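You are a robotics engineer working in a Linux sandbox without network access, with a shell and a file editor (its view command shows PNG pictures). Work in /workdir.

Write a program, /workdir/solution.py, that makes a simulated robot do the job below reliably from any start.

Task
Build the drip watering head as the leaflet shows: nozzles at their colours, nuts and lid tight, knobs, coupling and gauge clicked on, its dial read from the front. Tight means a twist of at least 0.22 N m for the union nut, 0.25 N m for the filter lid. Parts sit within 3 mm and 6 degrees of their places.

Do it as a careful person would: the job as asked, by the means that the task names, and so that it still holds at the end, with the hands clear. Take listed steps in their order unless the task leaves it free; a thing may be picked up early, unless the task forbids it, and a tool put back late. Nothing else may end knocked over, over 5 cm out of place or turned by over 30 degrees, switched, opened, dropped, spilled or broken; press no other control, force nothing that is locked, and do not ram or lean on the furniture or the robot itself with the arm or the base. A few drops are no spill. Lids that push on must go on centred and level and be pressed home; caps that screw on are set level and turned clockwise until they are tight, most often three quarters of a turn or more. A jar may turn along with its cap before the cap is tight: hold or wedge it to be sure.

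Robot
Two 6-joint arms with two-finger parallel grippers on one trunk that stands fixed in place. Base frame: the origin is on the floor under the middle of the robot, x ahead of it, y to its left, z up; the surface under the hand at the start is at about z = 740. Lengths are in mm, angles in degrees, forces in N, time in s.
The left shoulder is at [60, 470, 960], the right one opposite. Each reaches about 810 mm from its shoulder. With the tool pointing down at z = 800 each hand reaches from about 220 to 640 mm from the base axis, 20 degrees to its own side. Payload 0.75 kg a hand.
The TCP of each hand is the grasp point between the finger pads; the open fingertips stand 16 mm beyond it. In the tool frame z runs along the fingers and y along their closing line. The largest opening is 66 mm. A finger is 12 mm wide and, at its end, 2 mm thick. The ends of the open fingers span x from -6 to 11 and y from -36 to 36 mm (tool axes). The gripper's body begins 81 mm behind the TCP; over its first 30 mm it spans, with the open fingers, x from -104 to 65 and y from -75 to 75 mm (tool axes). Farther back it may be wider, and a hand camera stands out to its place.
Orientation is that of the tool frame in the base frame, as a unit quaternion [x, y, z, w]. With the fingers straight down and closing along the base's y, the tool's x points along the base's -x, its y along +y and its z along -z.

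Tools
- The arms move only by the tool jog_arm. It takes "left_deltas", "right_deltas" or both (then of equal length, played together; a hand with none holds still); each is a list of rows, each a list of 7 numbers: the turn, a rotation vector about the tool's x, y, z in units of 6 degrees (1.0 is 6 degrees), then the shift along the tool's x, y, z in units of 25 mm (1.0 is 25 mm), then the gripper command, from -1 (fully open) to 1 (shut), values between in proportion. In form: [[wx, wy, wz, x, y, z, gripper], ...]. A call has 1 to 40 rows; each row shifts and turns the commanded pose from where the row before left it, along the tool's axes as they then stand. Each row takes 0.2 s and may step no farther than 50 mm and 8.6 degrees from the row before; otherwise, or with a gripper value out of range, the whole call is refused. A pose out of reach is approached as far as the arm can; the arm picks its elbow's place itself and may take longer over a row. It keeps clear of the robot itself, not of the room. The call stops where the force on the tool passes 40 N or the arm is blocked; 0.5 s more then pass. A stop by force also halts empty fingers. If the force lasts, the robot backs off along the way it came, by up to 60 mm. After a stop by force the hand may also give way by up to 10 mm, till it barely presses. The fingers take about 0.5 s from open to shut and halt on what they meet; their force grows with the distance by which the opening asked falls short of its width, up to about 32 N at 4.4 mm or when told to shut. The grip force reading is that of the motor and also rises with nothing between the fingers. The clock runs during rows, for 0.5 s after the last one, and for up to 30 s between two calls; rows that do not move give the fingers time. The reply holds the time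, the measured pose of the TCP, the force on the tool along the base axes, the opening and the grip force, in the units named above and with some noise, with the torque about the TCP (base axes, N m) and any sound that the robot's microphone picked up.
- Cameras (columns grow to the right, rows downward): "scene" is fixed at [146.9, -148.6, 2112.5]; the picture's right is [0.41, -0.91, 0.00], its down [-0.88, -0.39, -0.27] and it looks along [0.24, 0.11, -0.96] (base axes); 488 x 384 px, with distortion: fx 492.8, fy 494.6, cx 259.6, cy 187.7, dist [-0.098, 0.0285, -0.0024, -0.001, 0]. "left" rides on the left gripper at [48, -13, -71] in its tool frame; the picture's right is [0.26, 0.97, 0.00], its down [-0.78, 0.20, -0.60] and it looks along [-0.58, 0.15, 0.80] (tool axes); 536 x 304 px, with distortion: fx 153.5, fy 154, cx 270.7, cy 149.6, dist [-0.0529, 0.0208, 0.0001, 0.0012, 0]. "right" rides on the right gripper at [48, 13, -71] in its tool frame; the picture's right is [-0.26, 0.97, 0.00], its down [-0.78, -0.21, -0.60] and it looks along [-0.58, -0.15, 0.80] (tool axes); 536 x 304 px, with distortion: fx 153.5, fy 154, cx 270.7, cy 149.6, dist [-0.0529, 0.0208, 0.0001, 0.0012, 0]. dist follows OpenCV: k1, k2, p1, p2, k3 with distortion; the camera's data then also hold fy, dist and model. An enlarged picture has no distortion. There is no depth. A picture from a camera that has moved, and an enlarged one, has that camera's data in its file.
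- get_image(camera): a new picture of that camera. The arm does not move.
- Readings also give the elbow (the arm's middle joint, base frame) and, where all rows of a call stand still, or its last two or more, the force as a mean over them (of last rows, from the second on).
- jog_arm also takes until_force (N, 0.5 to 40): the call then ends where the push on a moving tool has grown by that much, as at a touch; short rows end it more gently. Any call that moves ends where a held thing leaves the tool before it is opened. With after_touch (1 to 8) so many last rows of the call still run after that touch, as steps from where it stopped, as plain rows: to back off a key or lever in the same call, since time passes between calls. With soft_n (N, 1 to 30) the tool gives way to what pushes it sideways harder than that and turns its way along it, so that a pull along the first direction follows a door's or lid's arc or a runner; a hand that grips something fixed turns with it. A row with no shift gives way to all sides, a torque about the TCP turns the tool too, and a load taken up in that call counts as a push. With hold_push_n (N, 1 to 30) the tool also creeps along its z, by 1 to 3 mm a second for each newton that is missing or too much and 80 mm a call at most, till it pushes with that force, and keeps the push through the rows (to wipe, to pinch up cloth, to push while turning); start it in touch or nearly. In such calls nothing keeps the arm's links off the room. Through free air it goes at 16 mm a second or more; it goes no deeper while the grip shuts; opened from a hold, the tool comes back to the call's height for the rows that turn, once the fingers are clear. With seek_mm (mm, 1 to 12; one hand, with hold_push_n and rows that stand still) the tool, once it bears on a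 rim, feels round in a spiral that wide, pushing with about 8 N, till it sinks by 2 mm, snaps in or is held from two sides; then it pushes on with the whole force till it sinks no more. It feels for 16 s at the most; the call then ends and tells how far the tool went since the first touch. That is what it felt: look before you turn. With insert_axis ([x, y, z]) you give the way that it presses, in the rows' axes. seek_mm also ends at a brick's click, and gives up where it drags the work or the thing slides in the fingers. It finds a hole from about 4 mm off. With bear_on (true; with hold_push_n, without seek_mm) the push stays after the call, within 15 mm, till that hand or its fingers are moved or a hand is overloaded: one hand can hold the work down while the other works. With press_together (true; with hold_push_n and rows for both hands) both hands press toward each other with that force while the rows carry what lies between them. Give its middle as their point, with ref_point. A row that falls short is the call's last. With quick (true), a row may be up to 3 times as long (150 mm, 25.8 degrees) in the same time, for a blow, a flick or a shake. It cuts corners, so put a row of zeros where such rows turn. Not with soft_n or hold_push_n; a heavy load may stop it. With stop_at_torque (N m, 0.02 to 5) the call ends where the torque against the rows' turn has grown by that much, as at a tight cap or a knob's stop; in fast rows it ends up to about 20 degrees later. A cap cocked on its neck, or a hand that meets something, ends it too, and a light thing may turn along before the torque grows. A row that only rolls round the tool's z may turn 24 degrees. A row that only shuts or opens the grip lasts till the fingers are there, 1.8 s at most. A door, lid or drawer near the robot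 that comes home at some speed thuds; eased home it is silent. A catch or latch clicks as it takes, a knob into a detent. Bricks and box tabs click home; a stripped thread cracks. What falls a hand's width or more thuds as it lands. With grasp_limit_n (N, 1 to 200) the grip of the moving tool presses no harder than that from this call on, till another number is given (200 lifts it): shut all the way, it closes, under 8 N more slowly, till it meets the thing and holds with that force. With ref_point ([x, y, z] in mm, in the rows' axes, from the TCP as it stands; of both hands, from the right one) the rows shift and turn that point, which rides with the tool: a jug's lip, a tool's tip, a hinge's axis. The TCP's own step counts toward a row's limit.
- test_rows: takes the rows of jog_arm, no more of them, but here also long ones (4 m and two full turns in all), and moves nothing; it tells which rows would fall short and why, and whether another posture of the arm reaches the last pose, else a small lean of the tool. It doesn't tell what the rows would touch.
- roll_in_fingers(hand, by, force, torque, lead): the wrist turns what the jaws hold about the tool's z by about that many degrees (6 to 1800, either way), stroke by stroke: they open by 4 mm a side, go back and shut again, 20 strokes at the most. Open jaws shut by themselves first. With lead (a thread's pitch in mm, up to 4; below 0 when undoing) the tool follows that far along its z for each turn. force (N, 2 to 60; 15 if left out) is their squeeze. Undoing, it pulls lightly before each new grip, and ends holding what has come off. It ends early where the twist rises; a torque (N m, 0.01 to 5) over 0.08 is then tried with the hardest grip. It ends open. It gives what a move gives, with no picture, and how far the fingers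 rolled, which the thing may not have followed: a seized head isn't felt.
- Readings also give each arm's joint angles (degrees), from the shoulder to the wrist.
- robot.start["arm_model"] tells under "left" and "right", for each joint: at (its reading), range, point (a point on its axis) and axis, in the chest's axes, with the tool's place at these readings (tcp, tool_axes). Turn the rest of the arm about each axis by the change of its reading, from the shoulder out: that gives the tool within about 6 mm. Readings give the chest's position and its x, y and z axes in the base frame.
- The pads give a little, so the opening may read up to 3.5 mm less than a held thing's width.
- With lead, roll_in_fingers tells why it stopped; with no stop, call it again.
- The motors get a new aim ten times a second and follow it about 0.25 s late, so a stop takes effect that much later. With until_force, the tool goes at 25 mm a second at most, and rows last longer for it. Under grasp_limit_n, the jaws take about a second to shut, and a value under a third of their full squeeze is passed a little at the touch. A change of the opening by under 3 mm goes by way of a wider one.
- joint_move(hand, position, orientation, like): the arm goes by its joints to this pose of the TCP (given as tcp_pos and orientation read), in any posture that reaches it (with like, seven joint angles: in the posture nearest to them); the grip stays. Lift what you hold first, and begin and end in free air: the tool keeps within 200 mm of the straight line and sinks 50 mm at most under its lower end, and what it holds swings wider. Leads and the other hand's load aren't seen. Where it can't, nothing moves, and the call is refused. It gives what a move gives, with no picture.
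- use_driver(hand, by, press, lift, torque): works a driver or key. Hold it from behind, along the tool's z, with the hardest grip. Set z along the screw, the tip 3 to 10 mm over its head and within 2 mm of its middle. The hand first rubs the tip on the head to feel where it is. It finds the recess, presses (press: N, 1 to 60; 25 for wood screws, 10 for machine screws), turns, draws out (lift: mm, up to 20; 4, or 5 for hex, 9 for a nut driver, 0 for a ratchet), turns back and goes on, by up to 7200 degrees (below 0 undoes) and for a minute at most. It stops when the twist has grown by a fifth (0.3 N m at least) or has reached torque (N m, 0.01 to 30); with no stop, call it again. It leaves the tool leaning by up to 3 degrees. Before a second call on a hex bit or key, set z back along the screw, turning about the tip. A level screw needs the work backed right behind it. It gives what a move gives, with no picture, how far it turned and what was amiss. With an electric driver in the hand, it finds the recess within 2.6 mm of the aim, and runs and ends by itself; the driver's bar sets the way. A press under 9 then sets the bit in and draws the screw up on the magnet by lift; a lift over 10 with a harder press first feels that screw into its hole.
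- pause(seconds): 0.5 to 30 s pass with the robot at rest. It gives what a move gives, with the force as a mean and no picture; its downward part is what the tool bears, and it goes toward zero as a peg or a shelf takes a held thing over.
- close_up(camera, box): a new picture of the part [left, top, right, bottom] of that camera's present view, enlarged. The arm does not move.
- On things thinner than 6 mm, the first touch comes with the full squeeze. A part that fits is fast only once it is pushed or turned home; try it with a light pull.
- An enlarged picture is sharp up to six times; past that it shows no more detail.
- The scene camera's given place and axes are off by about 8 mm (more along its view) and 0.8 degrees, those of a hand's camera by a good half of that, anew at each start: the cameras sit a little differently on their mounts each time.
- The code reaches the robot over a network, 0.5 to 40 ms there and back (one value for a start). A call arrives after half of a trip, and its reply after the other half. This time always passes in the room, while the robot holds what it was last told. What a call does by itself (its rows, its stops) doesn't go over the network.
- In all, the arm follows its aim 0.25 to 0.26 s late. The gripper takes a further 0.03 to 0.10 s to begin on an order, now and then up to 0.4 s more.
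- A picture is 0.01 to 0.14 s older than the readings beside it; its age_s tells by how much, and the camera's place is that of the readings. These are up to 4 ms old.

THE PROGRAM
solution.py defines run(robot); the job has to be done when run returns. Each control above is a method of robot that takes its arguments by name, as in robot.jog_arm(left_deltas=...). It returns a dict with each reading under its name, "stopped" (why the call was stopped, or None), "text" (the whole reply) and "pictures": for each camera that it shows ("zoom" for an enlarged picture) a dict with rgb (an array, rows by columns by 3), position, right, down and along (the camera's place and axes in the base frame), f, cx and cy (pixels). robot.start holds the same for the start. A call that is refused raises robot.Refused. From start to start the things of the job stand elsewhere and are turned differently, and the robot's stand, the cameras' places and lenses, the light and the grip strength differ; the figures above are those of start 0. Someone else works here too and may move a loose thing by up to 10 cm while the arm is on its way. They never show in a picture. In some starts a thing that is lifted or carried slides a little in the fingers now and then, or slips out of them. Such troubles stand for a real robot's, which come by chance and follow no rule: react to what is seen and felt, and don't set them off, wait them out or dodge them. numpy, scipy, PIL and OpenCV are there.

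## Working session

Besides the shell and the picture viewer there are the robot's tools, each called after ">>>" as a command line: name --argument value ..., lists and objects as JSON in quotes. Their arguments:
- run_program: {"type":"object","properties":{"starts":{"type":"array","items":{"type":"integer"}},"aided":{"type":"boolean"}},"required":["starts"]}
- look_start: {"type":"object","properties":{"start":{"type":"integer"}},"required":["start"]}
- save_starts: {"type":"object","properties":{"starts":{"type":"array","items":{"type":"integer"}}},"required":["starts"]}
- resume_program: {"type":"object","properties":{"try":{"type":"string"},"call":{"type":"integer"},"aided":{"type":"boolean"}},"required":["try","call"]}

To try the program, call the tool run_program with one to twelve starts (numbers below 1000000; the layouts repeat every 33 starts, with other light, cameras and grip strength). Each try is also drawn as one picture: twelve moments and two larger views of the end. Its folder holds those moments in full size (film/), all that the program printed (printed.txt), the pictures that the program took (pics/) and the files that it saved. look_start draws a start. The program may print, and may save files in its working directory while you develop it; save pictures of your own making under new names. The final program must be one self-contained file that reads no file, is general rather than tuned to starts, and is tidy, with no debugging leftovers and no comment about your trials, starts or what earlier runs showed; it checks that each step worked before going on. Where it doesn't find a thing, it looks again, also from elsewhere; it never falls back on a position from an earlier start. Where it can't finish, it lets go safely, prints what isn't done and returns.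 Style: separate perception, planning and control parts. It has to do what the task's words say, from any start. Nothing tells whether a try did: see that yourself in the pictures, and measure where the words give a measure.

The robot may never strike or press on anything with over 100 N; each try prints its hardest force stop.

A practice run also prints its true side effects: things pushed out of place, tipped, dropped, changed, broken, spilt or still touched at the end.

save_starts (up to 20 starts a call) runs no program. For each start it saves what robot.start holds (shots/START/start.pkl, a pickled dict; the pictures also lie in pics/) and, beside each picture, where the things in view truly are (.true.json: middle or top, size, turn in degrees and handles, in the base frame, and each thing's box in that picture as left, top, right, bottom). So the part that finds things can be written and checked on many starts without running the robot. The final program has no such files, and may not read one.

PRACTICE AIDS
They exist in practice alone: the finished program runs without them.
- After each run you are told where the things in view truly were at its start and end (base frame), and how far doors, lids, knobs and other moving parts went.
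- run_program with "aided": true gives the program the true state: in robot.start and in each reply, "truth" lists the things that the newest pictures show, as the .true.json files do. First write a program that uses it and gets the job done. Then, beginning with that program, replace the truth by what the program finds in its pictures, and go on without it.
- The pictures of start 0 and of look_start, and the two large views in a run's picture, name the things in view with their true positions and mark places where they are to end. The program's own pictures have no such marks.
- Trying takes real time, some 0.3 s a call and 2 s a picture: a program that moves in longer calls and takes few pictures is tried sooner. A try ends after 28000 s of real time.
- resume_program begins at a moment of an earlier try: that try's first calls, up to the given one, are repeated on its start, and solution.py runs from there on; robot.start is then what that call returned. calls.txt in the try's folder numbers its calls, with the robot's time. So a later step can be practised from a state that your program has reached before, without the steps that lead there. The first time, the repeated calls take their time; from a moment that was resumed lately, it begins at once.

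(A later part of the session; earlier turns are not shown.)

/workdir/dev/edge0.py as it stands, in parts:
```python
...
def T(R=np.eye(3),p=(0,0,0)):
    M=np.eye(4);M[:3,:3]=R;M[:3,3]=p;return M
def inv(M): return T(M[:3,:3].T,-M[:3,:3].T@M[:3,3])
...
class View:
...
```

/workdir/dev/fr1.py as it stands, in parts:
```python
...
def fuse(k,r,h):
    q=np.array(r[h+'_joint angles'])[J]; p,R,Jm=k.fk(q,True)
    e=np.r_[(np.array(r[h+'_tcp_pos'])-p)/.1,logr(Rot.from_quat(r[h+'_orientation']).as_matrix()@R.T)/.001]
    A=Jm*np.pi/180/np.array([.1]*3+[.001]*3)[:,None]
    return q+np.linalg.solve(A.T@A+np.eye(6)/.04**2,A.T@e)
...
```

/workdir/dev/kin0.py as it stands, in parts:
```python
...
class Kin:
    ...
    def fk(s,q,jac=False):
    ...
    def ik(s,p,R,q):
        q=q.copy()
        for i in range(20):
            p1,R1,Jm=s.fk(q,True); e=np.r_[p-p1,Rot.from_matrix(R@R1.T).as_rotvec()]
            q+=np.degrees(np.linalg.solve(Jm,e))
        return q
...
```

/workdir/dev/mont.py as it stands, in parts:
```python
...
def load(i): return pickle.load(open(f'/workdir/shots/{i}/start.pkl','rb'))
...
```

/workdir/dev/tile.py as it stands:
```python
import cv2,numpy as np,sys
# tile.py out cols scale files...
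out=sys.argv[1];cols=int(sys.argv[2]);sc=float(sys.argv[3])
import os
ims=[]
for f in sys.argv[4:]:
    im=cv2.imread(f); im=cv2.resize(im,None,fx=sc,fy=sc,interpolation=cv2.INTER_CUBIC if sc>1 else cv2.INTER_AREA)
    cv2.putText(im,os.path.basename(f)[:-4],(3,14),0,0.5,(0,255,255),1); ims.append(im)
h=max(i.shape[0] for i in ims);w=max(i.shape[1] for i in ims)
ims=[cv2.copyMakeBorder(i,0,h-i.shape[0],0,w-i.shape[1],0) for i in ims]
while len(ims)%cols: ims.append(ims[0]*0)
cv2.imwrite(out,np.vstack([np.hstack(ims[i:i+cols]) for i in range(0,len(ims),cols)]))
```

View /workdir/dev/t.png

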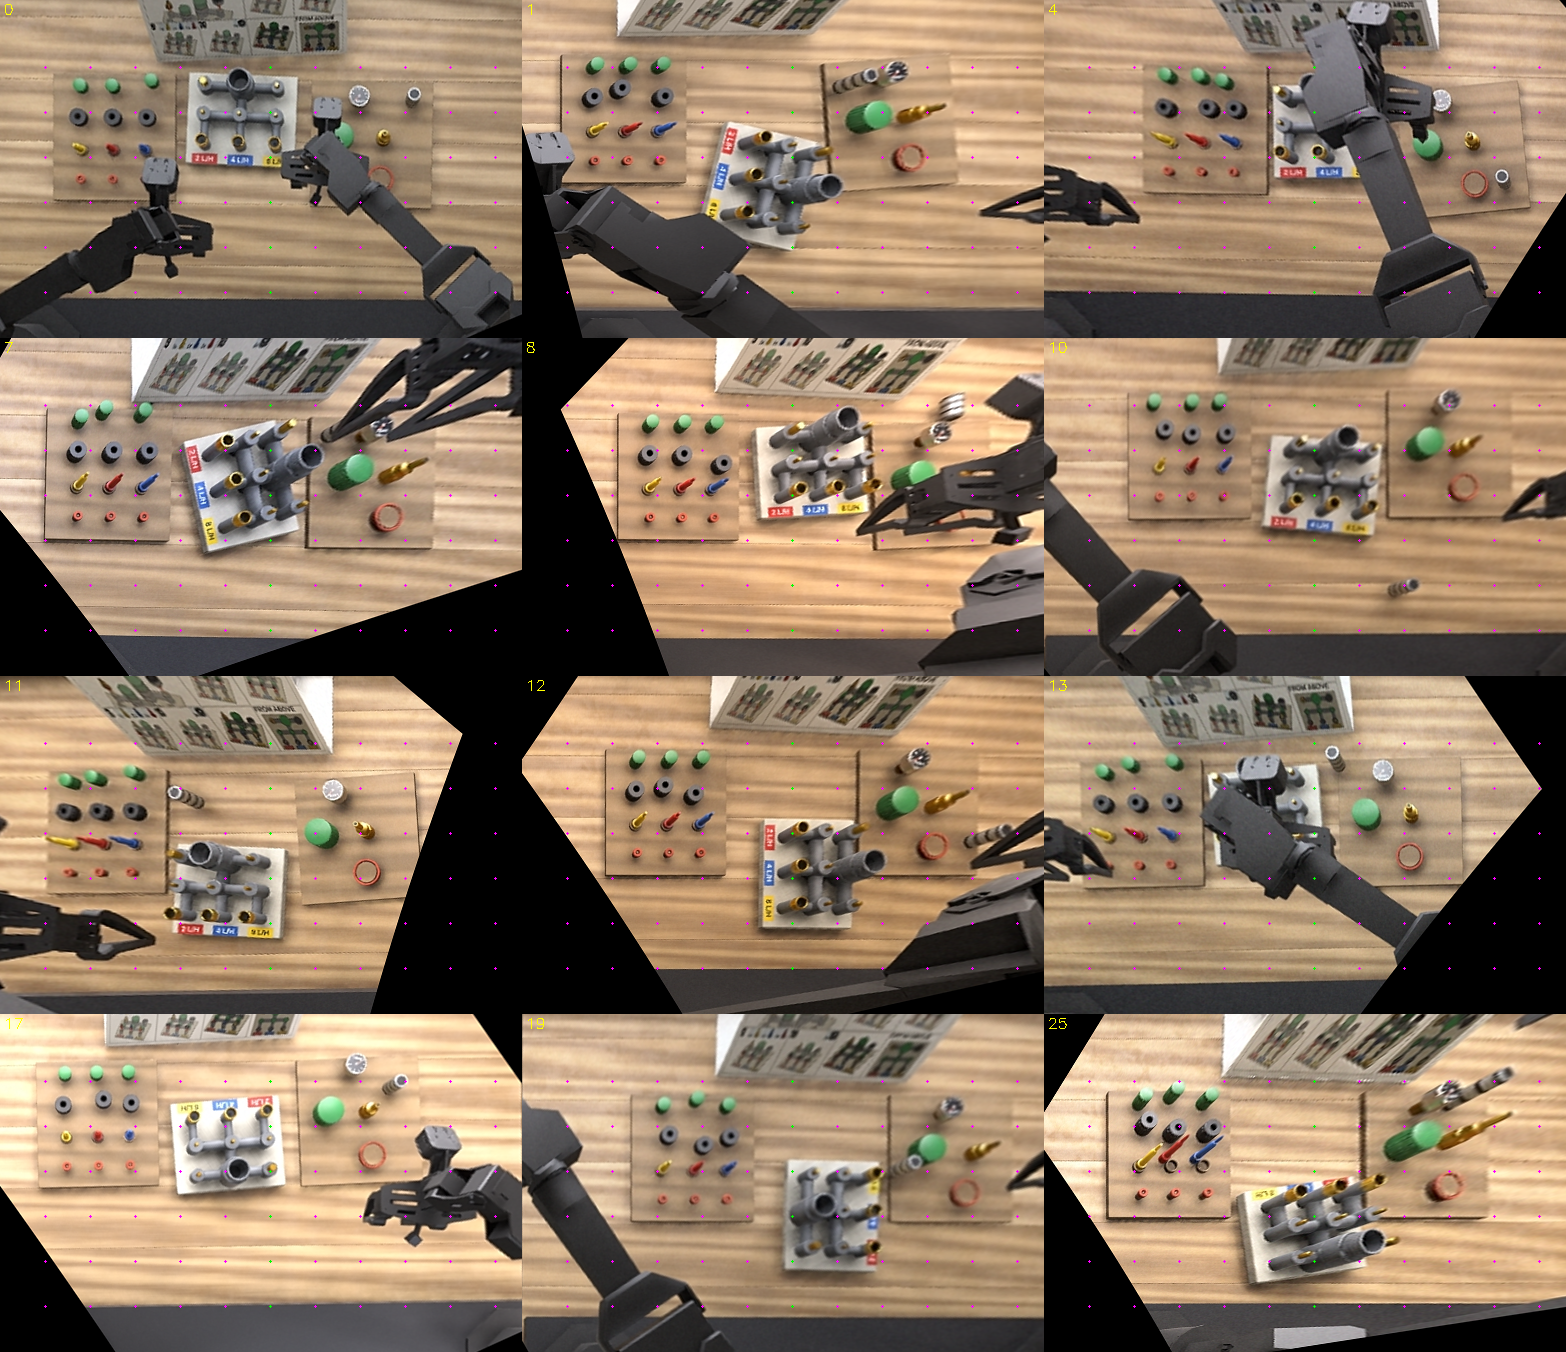

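```bash
cd /workdir
cat dev/ex4.py | head -50; cat > dev/fr4.py <<'EOF'
import sys;sys.path.insert(0,'dev')
from edge0 import *
from kin0 import Kin,J
from fr1 import fuse
for s in(11,29):
    st=pickle.load(open(f'runs/008_start{s}/log.pkl','rb'))[0][2]; rec=pickle.load(open(f'runs/008_start{s}/rec.pkl','rb'))
    for h in('left','right'):
        k=Kin(st,h); C=np.array([r[2][h] for r in rec]); Q=np.array([fuse(k,r[3],h) for r in rec])
        tau=[]
        for q,r in zip(Q,rec):
            Jm=k.fk(q,True)[2]; Jm[:3]/=1000; tau.append(-Jm.T@np.r_[r[3][h+'_wrist_force'],r[3][h+'_torque']])
        tau=np.array(tau); e=C-Q; print(s,h,len(Q),Q.mean(0))
        for j in range(6):
            b,a=np.polyfit(e[:,j],tau[:,j],1); res=tau[:,j]-b*e[:,j]-a
            y=np.diff(Q[:,j]); up=np.r_[False,y>.15];dn=np.r_[False,y<-.15]
            print('  j%d kp %.2f Nm/deg  e0 %.2f  res %.3f Nm | up e %.2f sd %.2f tau %.2f| dn e %.2f sd %.2f tau %.2f'%(j,b,-a/b,res.std(),e[up,j].mean(),e[up,j].std(),tau[up,j].mean(),e[dn,j].mean(),e[dn,j].std(),tau[dn,j].mean()))
EOF
export OMP_NUM_THREADS=1 OPENBLAS_NUM_THREADS=1; python3 dev/fr4.py; python3 dev/fr1.py >/dev/null; python3 -c "
import pickle
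st=pickle.load(open('shots/0/start.pkl','rb')); print(st['arm_model']); print([k for k in st])"
```

```text
def run(robot):
    e=Ex(robot)
    P={'left':[540,470,900],'right':[540,-470,900]}
    for h in SH:
        e.move(h,np.r_[P[h][:2],1000],tool(0),quiet=True); e.move(h,P[h],quiet=True,still=2)
    rec=[]
    for d,n in(([0,0,0],10),([0,0,-.5],20),([.5,0,0],20),([0,.5,0],20),([0,-.5,0],20),([0,0,-2],15),([0,0,0],10)):
      for i in range(n):
        k={}
        for h,m in(('left',1),('right',4)):
            p0,R0=e.cmd[h]; k[h+'_deltas']=[[0,0,0]+list(R0.T@d/25/m)+[-1]]*m+[[0]*6+[-1]]*(4-m); e.cmd[h]=(p0+d,R0)
        r=e.call('jog_arm',**k); rec.append((d,dict(e.cmd),r))
    pickle.dump(rec,open('rec.pkl','wb'))
    e.save()
11 left 150 [28.35 35.87 76.14 -0.12 68.43 -0.21]
  j0 kp 0.52 Nm/deg  e0 -0.11  res 0.269 Nm | up e 0.04 sd 0.10 tau 0.14| dn e -0.21 sd 0.14 tau -0.08
  j1 kp 1.11 Nm/deg  e0 0.22  res 1.240 Nm | up e 0.47 sd 0.19 tau 0.50| dn e -1.22 sd 0.16 tau -1.42
  j2 kp 4.35 Nm/deg  e0 0.06  res 1.856 Nm | up e 0.40 sd 0.25 tau 2.56| dn e -0.30 sd 0.21 tau -2.08
  j3 kp 0.34 Nm/deg  e0 -0.04  res 0.138 Nm | up e 0.10 sd 0.15 tau 0.11| dn e -0.16 sd 0.19 tau -0.09
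  j4 kp 1.29 Nm/deg  e0 -0.51  res 1.702 Nm | up e -0.18 sd 0.21 tau 0.51| dn e -0.43 sd 0.26 tau 0.17
  j5 kp 0.03 Nm/deg  e0 -0.17  res 0.046 Nm | up e -0.12 sd 0.19 tau 0.01| dn e -0.34 sd 0.22 tau -0.01
11 right 150 [38.9  24.35 96.8   0.87 59.54 -0.03]
  j0 kp 0.66 Nm/deg  e0 0.02  res 0.239 Nm | up e 0.11 sd 0.11 tau 0.09| dn e -0.12 sd 0.11 tau -0.12
  j1 kp 1.24 Nm/deg  e0 0.10  res 0.943 Nm | up e 0.44 sd 0.21 tau 0.54| dn e -0.98 sd 0.20 tau -1.46
  j2 kp 4.33 Nm/deg  e0 -0.23  res 1.563 Nm | up e 0.05 sd 0.23 tau 2.06| dn e -0.52 sd 0.21 tau -2.07
  j3 kp 0.23 Nm/deg  e0 -0.45  res 0.121 Nm | up e -0.33 sd 0.17 tau 0.05| dn e -0.62 sd 0.15 tau -0.07
  j4 kp 0.15 Nm/deg  e0 -1.25  res 1.297 Nm | up e 0.39 sd 0.22 tau -0.09| dn e 0.09 sd 0.23 tau 0.40
  j5 kp 0.02 Nm/deg  e0 0.11  res 0.046 Nm | up e 0.30 sd 0.27 tau 0.01| dn e 0.08 sd 0.24 tau -0.01
29 left 150 [28.32 35.77 76.14  0.19 68.43 -0.29]
  j0 kp 0.60 Nm/deg  e0 -0.07  res 0.251 Nm | up e 0.08 sd 0.09 tau 0.11| dn e -0.15 sd 0.11 tau -0.07
  j1 kp 1.10 Nm/deg  e0 0.15  res 1.089 Nm | up e 0.54 sd 0.21 tau 0.36| dn e -1.08 sd 0.22 tau -1.34
  j2 kp 4.03 Nm/deg  e0 0.01  res 1.694 Nm | up e 0.33 sd 0.25 tau 2.18| dn e -0.19 sd 0.24 tau -1.58
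  j3 kp 0.26 Nm/deg  e0 -0.39  res 0.116 Nm | up e -0.27 sd 0.16 tau 0.07| dn e -0.45 sd 0.15 tau -0.06
  j4 kp 1.26 Nm/deg  e0 -0.59  res 1.499 Nm | up e -0.20 sd 0.21 tau 0.61| dn e -0.43 sd 0.21 tau 0.29
  j5 kp 0.05 Nm/deg  e0 -0.17  res 0.035 Nm | up e 0.02 sd 0.20 tau 0.02| dn e -0.29 sd 0.16 tau -0.02
29 right 150 [38.86 24.42 96.64  0.72 59.71  0.02]
  j0 kp 0.44 Nm/deg  e0 0.04  res 0.242 Nm | up e 0.13 sd 0.10 tau 0.07| dn e -0.07 sd 0.13 tau -0.08
  j1 kp 1.28 Nm/deg  e0 -0.04  res 0.963 Nm | up e 0.37 sd 0.16 tau 0.64| dn e -1.11 sd 0.11 tau -1.58
  j2 kp 4.76 Nm/deg  e0 -0.07  res 1.402 Nm | up e 0.26 sd 0.20 tau 2.36| dn e -0.38 sd 0.21 tau -2.06
  j3 kp 0.32 Nm/deg  e0 -0.33  res 0.117 Nm | up e -0.16 sd 0.19 tau 0.10| dn e -0.49 sd 0.14 tau -0.09
  j4 kp 0.38 Nm/deg  e0 -0.51  res 1.257 Nm | up e 0.19 sd 0.22 tau 0.01| dn e -0.01 sd 0.24 tau 0.55
  j5 kp 0.01 Nm/deg  e0 0.28  res 0.057 Nm | up e 0.19 sd 0.20 tau 0.01| dn e 0.10 sd 0.20 tau -0.01
{'left': {'at': [59.95, 10.96, 0.0, 72.91, 0.0, 96.96, 59.75], 'range': [[-175.0, 175.0], [-104.0, 70.0], [0.0, 0.0], [2.0, 178.0], [-175.0, 175.0], [-105.0, 126.0], [-175.0, 175.0]], 'point': [[60.0, 470.0, -48.0], [60.0, 470.0, 0.0], [60.0, 470.0, 0.0], [117.8, 370.0, 283.2], [217.4, 197.9, 304.6], [267.2, 111.8, 315.3], [266.4, 113.2, 210.5]], 'axis': [[0.0, 0.0, -1.0], [0.8656, 0.5007, 0.0], [0.0, 0.0, 0.0], [0.8656, 0.5007, 0.0], [-0.4979, 0.8606, -0.1068], [0.8656, 0.5007, 0.0], [0.0073, -0.0125, 0.9999]], 'slides': [False, False, False, False, False, False, False], 'tcp': [265.8, 114.4, 115.5], 'tool_axes': [[-1.0, 0.0026, 0.0065], [0.0027, 0.9999, 0.0125], [-0.0065, 0.0125, -0.9999]]}, 'right': {'at': [44.99, 24.39, 0.0, 74.41, -0.02, 82.14, 44.67], 'range': [[-175.0, 175.0], [-104.0, 70.0], [0.0, 0.0], [2.0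, 178.0], [-175.0, 175.0], [-105.0, 126.0], [-175.0, 175.0]], 'point': [[60.0, -470.0, -48.1], [60.0, -470.0, 0.0], [60.0, -470.0, 0.0], [186.0, -344.1, 248.6], [325.8, -204.3, 218.0], [395.7, -134.5, 202.7], [394.5, -135.7, 98.0]], 'axis': [[0.0, 0.0, 1.0], [-0.707, 0.7072, 0.0], [0.0, 0.0, 0.0], [-0.707, 0.7072, 0.0], [0.6989, 0.6987, -0.153], [-0.707, 0.7072, -0.0003], [-0.0114, -0.0118, -0.9999]], 'slides': [False, False, False, False, False, False, False], 'tcp': [393.4, -136.8, 3.0], 'tool_axes': [[-0.9999, -0.0048, 0.0107], [-0.0049, 0.9999, -0.0118], [-0.0106, -0.0118, -0.9999]]}}
['stopped', 'text', 'time_s', 'left_tcp_pos', 'left_orientation', 'left_wrist_force', 'left_torque', 'left_finger_gap', 'left_grasp_force', 'left_joint angles', 'left_elbow', 'right_tcp_pos', 'right_orientation', 'right_wrist_force', 'right_torque', 'right_finger_gap', 'right_grasp_force', 'right_joint angles', 'right_elbow', 'chest position', 'chest axes', 'pictures', 'arm_model']
```

View /workdir/dev/t.png

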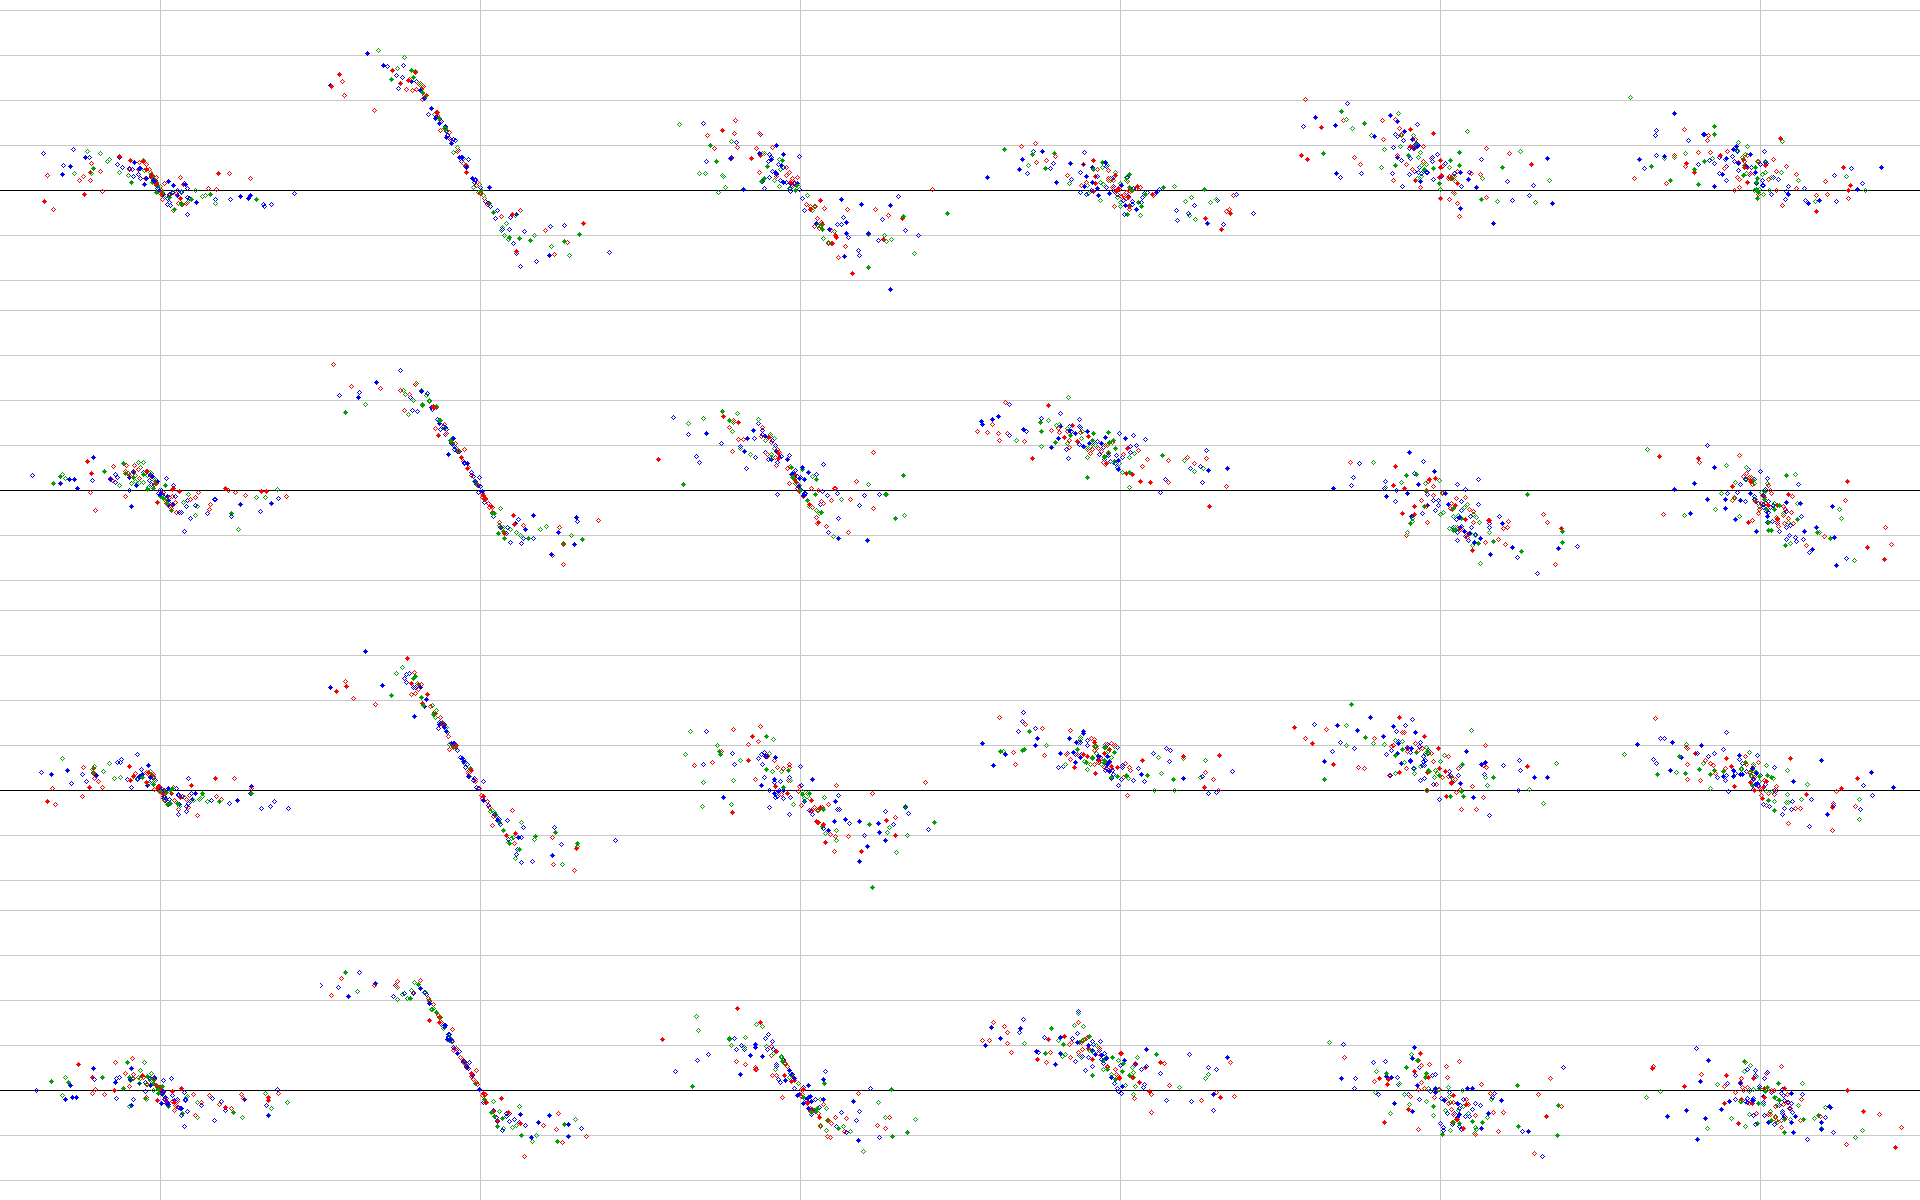

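```bash
cd /workdir; tail -32 runs/008_start11/solution.py; cat > dev/fr5.py <<'EOF'
import sys;sys.path.insert(0,'dev')
from edge0 import *
from kin0 import Kin,J
from fr1 import fuse
st=pickle.load(open('runs/009_start0/log.pkl','rb'))[0][2]; rec=pickle.load(open('runs/009_start0/rec.pkl','rb'))
rows=[]
for h in('left','right'):
    k=Kin(st,h); Q=np.array([fuse(k,r[2],h) for r in rec]); C=np.array([k.ik(*r[1][h],q) for r,q in zip(rec,Q)])
    ims=[]
    for j in range(6):
        im=np.full((300,600,3),255,np.uint8); lo=min(Q[:,j].min(),C[:,j].min())-.1; hi=max(Q[:,j].max(),C[:,j].max())+.1
        for a,c in((C,(255,0,0)),(Q,(0,0,255))):
            for i,v in enumerate(a[:,j]): cv2.circle(im,(5+i*4,int(295-290*(v-lo)/(hi-lo))),1,c,-1)
        cv2.putText(im,f'{h} j{j} range {hi-lo:.2f}',(300,14),0,.5,(0,0,0),1); ims.append(im)
    rows+= [np.hstack(ims[:3]),np.hstack(ims[3:])]
cv2.imwrite('dev/t.png',np.vstack(rows))
EOF
python3 dev/fr5.py
```

```text
    def ik(s,p,R,q):
        q=q.copy()
        for i in range(20):
            p1,R1,Jm=s.fk(q,True); e=np.r_[p-p1,Rot.from_matrix(R@R1.T).as_rotvec()]
            q+=np.degrees(np.linalg.solve(Jm,e))
        return q
def run(robot):
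    e=Ex(robot); K={h:Kin(robot.start,h) for h in SH}
    P={'left':[500,230,860],'right':[400,-200,860]}
    for h in SH:
        e.move(h,np.r_[P[h][:2],950],tool(azim(h,P[h])),quiet=True); e.move(h,P[h],quiet=True,still=2)
    q={h:K[h].ik(*e.cmd[h],np.array(e.r[h+'_joint angles'])[J]) for h in SH}; q0={h:q[h].copy() for h in SH}
    rng=np.random.default_rng(0); rec=[]
    for i in range(150):
        n=rng.choice([1,3,6]); still=rng.choice([0,0,3]); k={}
        for h in SH:
            dq=rng.choice([-1,1],6)*np.exp(rng.uniform(np.log(.15),np.log(2.5),6))*(rng.random(6)>.15); dq=np.where(abs(q[h]+dq-q0[h])>3,-dq,dq)
            rows=[]
            for j in range(1,n+1):
                p,R=K[h].fk(q[h]+dq*j/n); p0,R0=e.cmd[h]
                rows.append(list(Rot.from_matrix(R0.T@R).as_rotvec(degrees=True)/6)+list(R0.T@(p-p0)/25)+[-1]); e.cmd[h]=(p,R)
            q[h]=q[h]+dq; k[h+'_deltas']=rows+[[0]*6+[-1]]*still
        try: r=e.call('jog_arm',**k)
        except robot.Refused as x: print(x); break
        rec.append((n,still,{h:q[h].copy() for h in SH},r))
    pickle.dump(rec,open('rec.pkl','wb'))
    for h in SH: e.move(h,[300,np.sign(SH[h][1])*300,900],tool(0,-10),quiet=True)
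    for g in(-1,-.5,0,.4,.7,1):
        e.call('jog_arm',left_deltas=[[0]*6+[g]]*3,right_deltas=[[0]*6+[g]]*3); print(g,[(e.r[h+'_finger_gap'],e.r[h+'_grasp_force']) for h in SH],e.r['time_s'])
        for h in SH:
            e.call('close_up',camera=h,box=[170,80,370,200]);e.call('close_up',camera=h,box=[0,0,536,304])
    e.save()
```

View /workdir/dev/t.png

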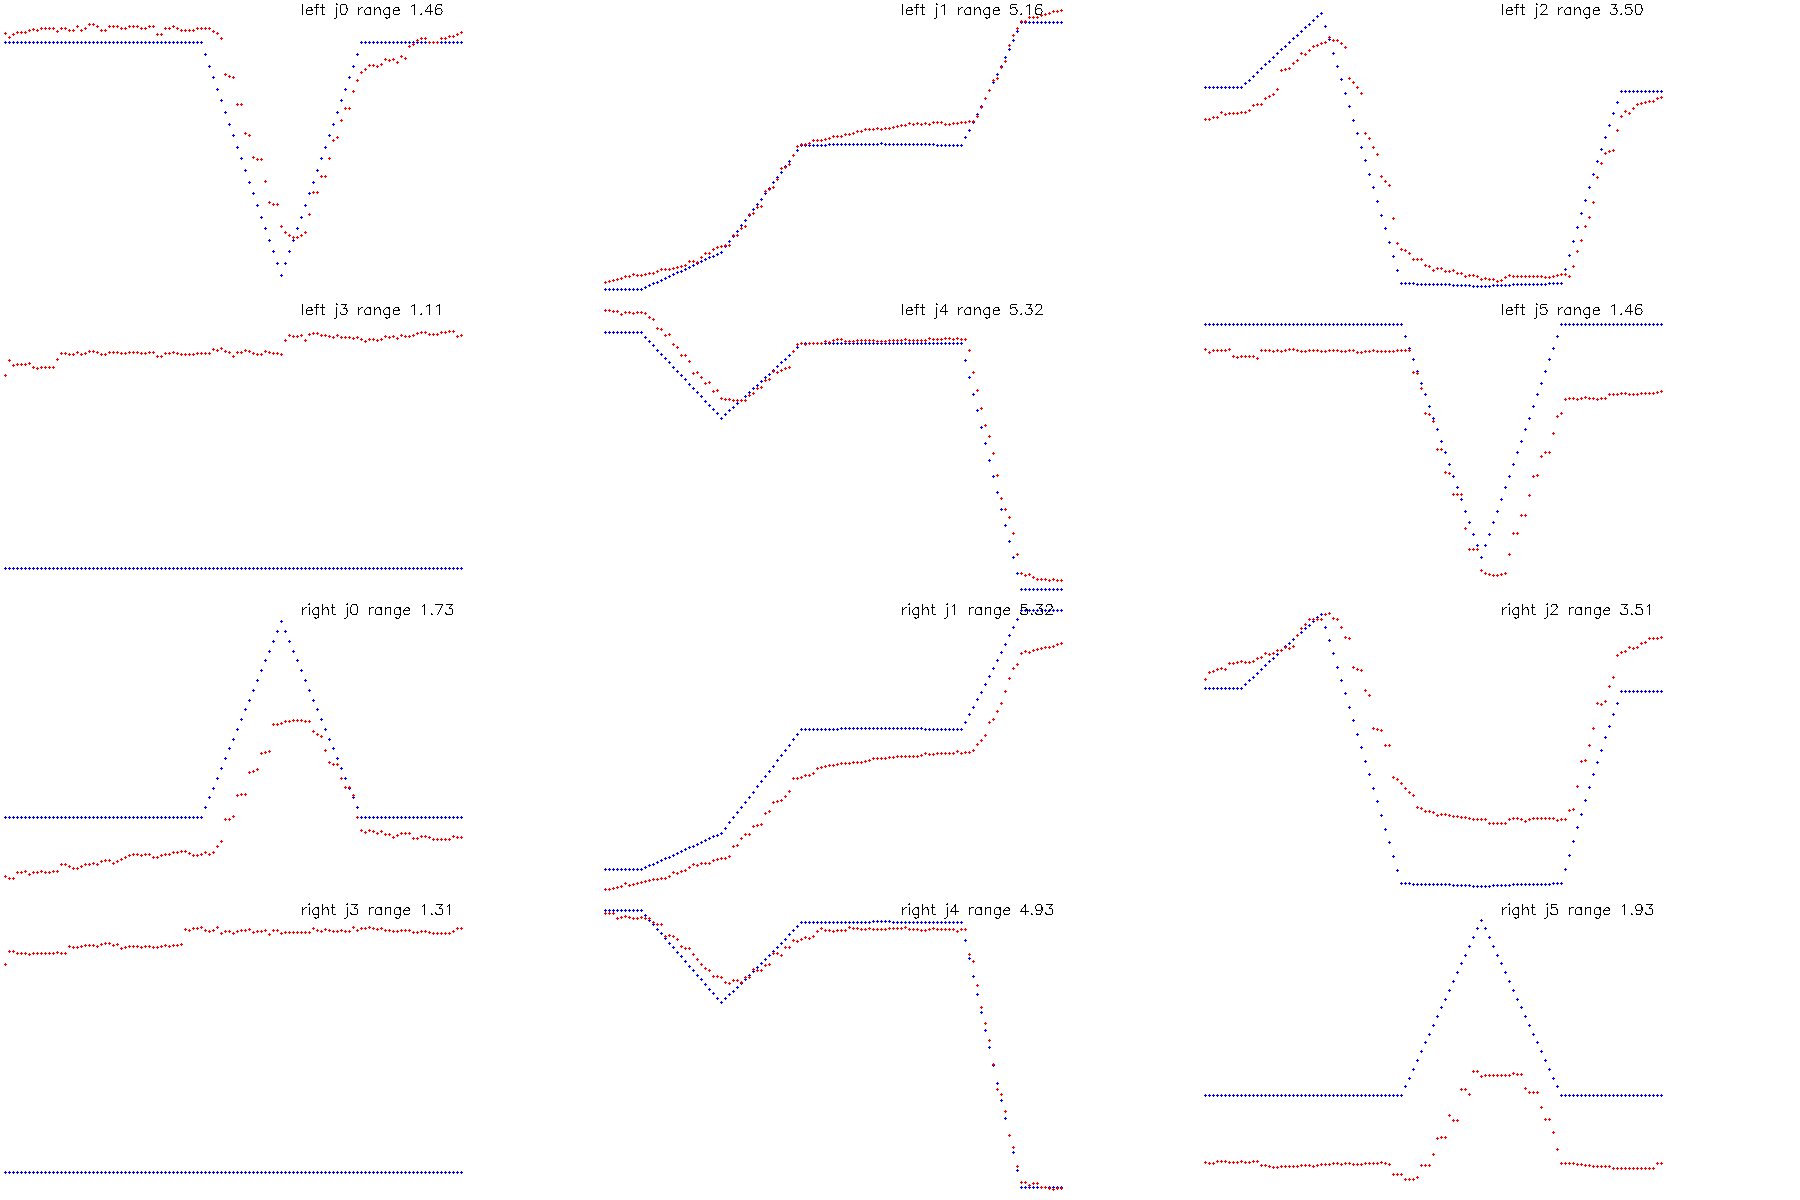

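```bash
cd /workdir; ls runs/008_start11/pics/*zoom.png | head -30 | tr '\n' ' '; F=(runs/008_start11/pics/*zoom.png); python3 dev/tile.py dev/t.png 3 1.2 ${F[0]} ${F[8]} ${F[20]} ${F[1]} ${F[9]} ${F[21]} ${F[3]} ${F[11]} ${F[23]}; grep -n "mask\|poly" dev/ba2.py | head
```

```text
runs/008_start11/pics/189_zoom.png runs/008_start11/pics/190_zoom.png runs/008_start11/pics/191_zoom.png runs/008_start11/pics/192_zoom.png runs/008_start11/pics/195_zoom.png runs/008_start11/pics/196_zoom.png runs/008_start11/pics/197_zoom.png runs/008_start11/pics/198_zoom.png runs/008_start11/pics/200_zoom.png runs/008_start11/pics/201_zoom.png runs/008_start11/pics/202_zoom.png runs/008_start11/pics/203_zoom.png runs/008_start11/pics/205_zoom.png runs/008_start11/pics/206_zoom.png runs/008_start11/pics/207_zoom.png runs/008_start11/pics/208_zoom.png runs/008_start11/pics/210_zoom.png runs/008_start11/pics/211_zoom.png runs/008_start11/pics/212_zoom.png runs/008_start11/pics/213_zoom.png runs/008_start11/pics/215_zoom.png runs/008_start11/pics/216_zoom.png runs/008_start11/pics/217_zoom.png runs/008_start11/pics/218_zoom.png 10:polys=[np.array(p)/1.7 for p in([(375,180),(372,205),(200,500),(0,517),(-200,517),(-200,150),(0,175),(120,200)],[(553,225),(541,242),(555,350),(590,500),(620,517),(1100,517),(1100,340),(740,330)])]
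11:def mask(v,h):
13:    for p in polys:
26:        h=a['camera'];v=View(r['pictures']['zoom']);m=mask(v,h); X=inv(v.pose)@W
```

View /workdir/dev/t.png

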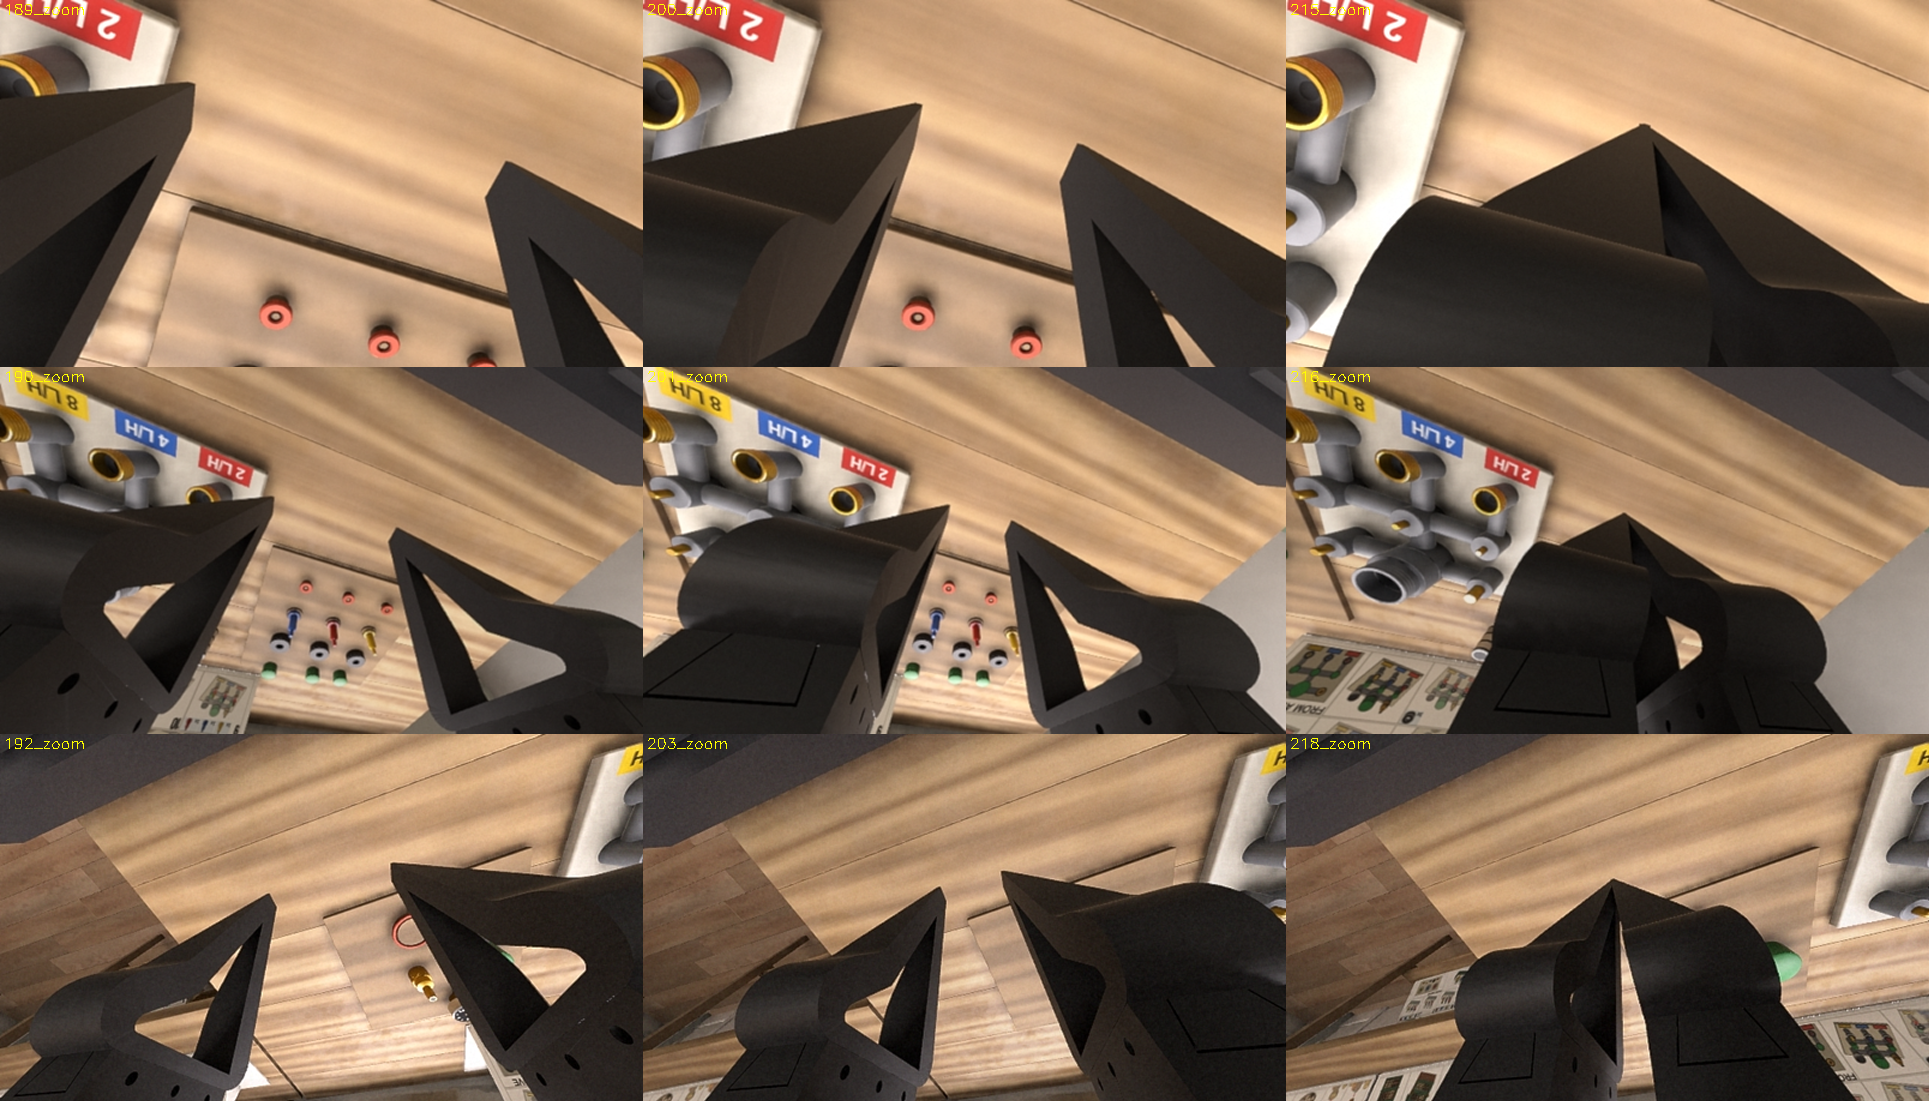

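```bash
cd /workdir; export OMP_NUM_THREADS=1 OPENBLAS_NUM_THREADS=1; python3 dev/cal1.py | grep -A2 " flex res"; cat > dev/fing1.py <<'EOF'
import sys;sys.path.insert(0,'dev')
from edge0 import *
def load():
    obs=[]
    for s in(11,29):
        L=pickle.load(open(f'runs/008_start{s}/log.pkl','rb'))
        for n,a,r in L:
            if 'left_tcp_pos' in r: last=r
            if n=='close_up':
                h=a['camera']; v=View(r['pictures']['zoom']); tool=T(Rot.from_quat(last[h+'_orientation']).as_matrix(),last[h+'_tcp_pos'])
                obs.append(dict(s=s,h=h,v=v,mount=inv(tool)@v.pose,gap=last[h+'_finger_gap'],wide=a['box'][0]==0))
    return obs
if __name__=='__main__':
    for o in load():
        if o['gap']>60: print(o['s'],o['h'],o['gap'],o['v'].f,o['v'].c,o['v'].size,o['mount'][:3,3],o['mount'][:3,2]*100,o['mount'][:3,0]*100)
    for s in range(0,12):
        st=pickle.load(open(f'shots/{s}/start.pkl','rb'))
        for h in('left','right'):
            p=st['pictures'][h]; R=Rot.from_quat(st[h+'_orientation']).as_matrix()
            print(s,h,R.T@(p['position']-np.array(st[h+'_tcp_pos'])),R.T@p['along']*100,p['f'],p['cx'],p['cy'],p['rgb'].shape)
EOF
python3 dev/fing1.py
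```

```text
11 flex res [0.29 0.24 0.32 0.08 0.07 0.04] [1.55 0.48 0.46]
   off [-0.59 -0.8  -0.14  1.48 -1.03  3.93] cam [-2.3  -4.39  5.23 -0.05  0.41 -0.05] flex [ 0.02  0.2  -0.43  0.89] back [0. 0. 0. 0. 0. 0.]
   off [-0.44 -0.17 -1.17  1.92 -1.64  2.09] cam [ 1.09 -2.98  0.04 -0.28 -0.03  0.11] flex [-0.06  0.54 -0.57 -0.19] back [0. 0. 0. 0. 0. 0.]
--
44 flex res [0.33 0.28 0.37 0.09 0.11 0.04] [2.16 0.15 0.4 ]
   off [-0.54 -0.77 -0.08  1.51 -0.92  3.97] cam [-1.16  1.32  3.61 -0.46  0.36 -0.09] flex [ 0.02  0.17 -0.28  0.81] back [0. 0. 0. 0. 0. 0.]
   off [-0.51 -0.17 -1.38  1.88 -1.72  2.22] cam [ 7.84  1.6  -7.76 -0.07 -0.45  0.06] flex [-0.07  0.66 -0.55 -0.4 ] back [0. 0. 0. 0. 0. 0.]
--
29 flex res [0.25 0.22 0.34 0.08 0.1  0.05] [ 1.58  3.7  -0.04]
   off [ 1.77  1.31 -1.82 -5.84 -0.8  -3.74] cam [ 2.03 -3.04 -2.71 -0.34 -0.16  0.22] flex [-0.08  0.46 -0.65 -0.6 ] back [0. 0. 0. 0. 0. 0.]
   off [-0.35 -0.66 -1.16  2.65 -1.66 -3.78] cam [ 4.52 -1.71  2.36 -0.45  0.1  -0.06] flex [-0.02  0.39 -0.35  0.28] back [0. 0. 0. 0. 0. 0.]
11 left 66.1 382.6 [270.5 177.8] [536 306] [ 48.92 -12.62 -71.81] [-57.57  15.29  80.32] [25.47 96.7  -0.15]
11 left 66.1 150.0 [270.9 150.6] [536 306] [ 48.92 -12.62 -71.81] [-57.57  15.29  80.32] [25.47 96.7  -0.15]
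11 right 66.1 382.6 [270.5 177.8] [536 306] [ 48.39  12.64 -71.47] [-57.57 -15.21  80.34] [-25.69  96.64  -0.1 ]
11 right 66.1 150.0 [270.9 150.6] [536 306] [ 48.39  12.64 -71.47] [-57.57 -15.21  80.34] [-25.69  96.64  -0.1 ]
29 left 66.0 382.6 [270.5 177.8] [536 306] [ 48.78 -12.18 -71.97] [-57.6   15.33  80.3 ] [25.55 96.68 -0.14]
29 left 66.0 150.0 [270.9 150.6] [536 306] [ 48.78 -12.18 -71.97] [-57.6   15.33  80.3 ] [25.55 96.68 -0.14]
29 right 66.0 382.6 [270.5 177.8] [536 306] [ 48.82  12.52 -71.46] [-57.6  -15.2   80.32] [-25.48  96.7    0.03]
29 right 66.0 150.0 [270.9 150.6] [536 306] [ 48.82  12.52 -71.46] [-57.6  -15.2   80.32] [-25.48  96.7    0.03]
0 left [ 48.95 -13.03 -71.97] [-57.84  15.25  80.13] 153.5 270.7 149.6 (304, 536, 3)
0 right [ 47.94  12.42 -71.68] [-57.7  -15.32  80.22] 153.5 270.7 149.6 (304, 536, 3)
1 left [ 48.45 -12.5  -71.98] [-57.53  15.39  80.34] 153.5 270.7 149.6 (304, 536, 3)
1 right [ 48.28  12.59 -71.31] [-57.52 -15.24  80.37] 153.5 270.7 149.6 (304, 536, 3)
2 left [ 48.27 -13.28 -72.01] [-57.71  15.21  80.24] 153.5 270.7 149.6 (304, 536, 3)
2 right [ 47.78  12.53 -71.27] [-57.69 -15.3   80.24] 153.5 270.7 149.6 (304, 536, 3)
3 left [ 48.72 -12.87 -72.15] [-57.62  15.13  80.32] 153.5 270.7 149.6 (304, 536, 3)
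3 right [ 48.02  12.49 -71.6 ] [-57.62 -15.39  80.26] 153.5 270.7 149.6 (304, 536, 3)
4 left [ 48.97 -12.53 -71.87] [-57.83  15.25  80.13] 153.5 270.7 149.6 (304, 536, 3)
4 right [ 47.81  12.66 -71.61] [-57.56 -15.48  80.3 ] 153.5 270.7 149.6 (304, 536, 3)
5 left [ 47.69 -13.52 -71.84] [-57.8   15.25  80.17] 153.5 270.7 149.6 (304, 536, 3)
5 right [ 47.86  13.23 -71.29] [-57.84 -15.36  80.12] 153.5 270.7 149.6 (304, 536, 3)
6 left [ 48.47 -12.97 -72.05] [-57.63  15.29  80.28] 153.5 270.7 149.6 (304, 536, 3)
6 right [ 47.94  12.48 -71.5 ] [-57.63 -15.33  80.28] 153.5 270.7 149.6 (304, 536, 3)
7 left [ 48.44 -12.38 -71.85] [-57.72  15.32  80.21] 153.5 270.7 149.6 (304, 536, 3)
7 right [ 48.36  12.55 -71.23] [-57.79 -15.1   80.2 ] 153.5 270.7 149.6 (304, 536, 3)
8 left [ 48.44 -13.22 -72.18] [-57.45  15.45  80.38] 153.5 270.7 149.6 (304, 536, 3)
8 right [ 47.81  12.67 -71.56] [-57.55 -15.21  80.35] 153.5 270.7 149.6 (304, 536, 3)
9 left [ 47.41 -13.02 -71.62] [-57.75  15.13  80.22] 153.5 270.7 149.6 (304, 536, 3)
9 right [ 47.94  12.96 -71.61] [-57.72 -15.37  80.19] 153.5 270.7 149.6 (304, 536, 3)
10 left [ 48.63 -12.87 -72.45] [-57.55  15.31  80.34] 153.5 270.7 149.6 (304, 536, 3)
10 right [ 47.82  12.49 -71.2 ] [-57.64 -15.22  80.28] 153.5 270.7 149.6 (304, 536, 3)
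11 left [ 48.57 -12.17 -72.1 ] [-57.59  15.2   80.33] 153.5 270.7 149.6 (304, 536, 3)
11 right [ 48.39  12.79 -71.2 ] [-57.64 -15.37  80.27] 153.5 270.7 149.6 (304, 536, 3)
```

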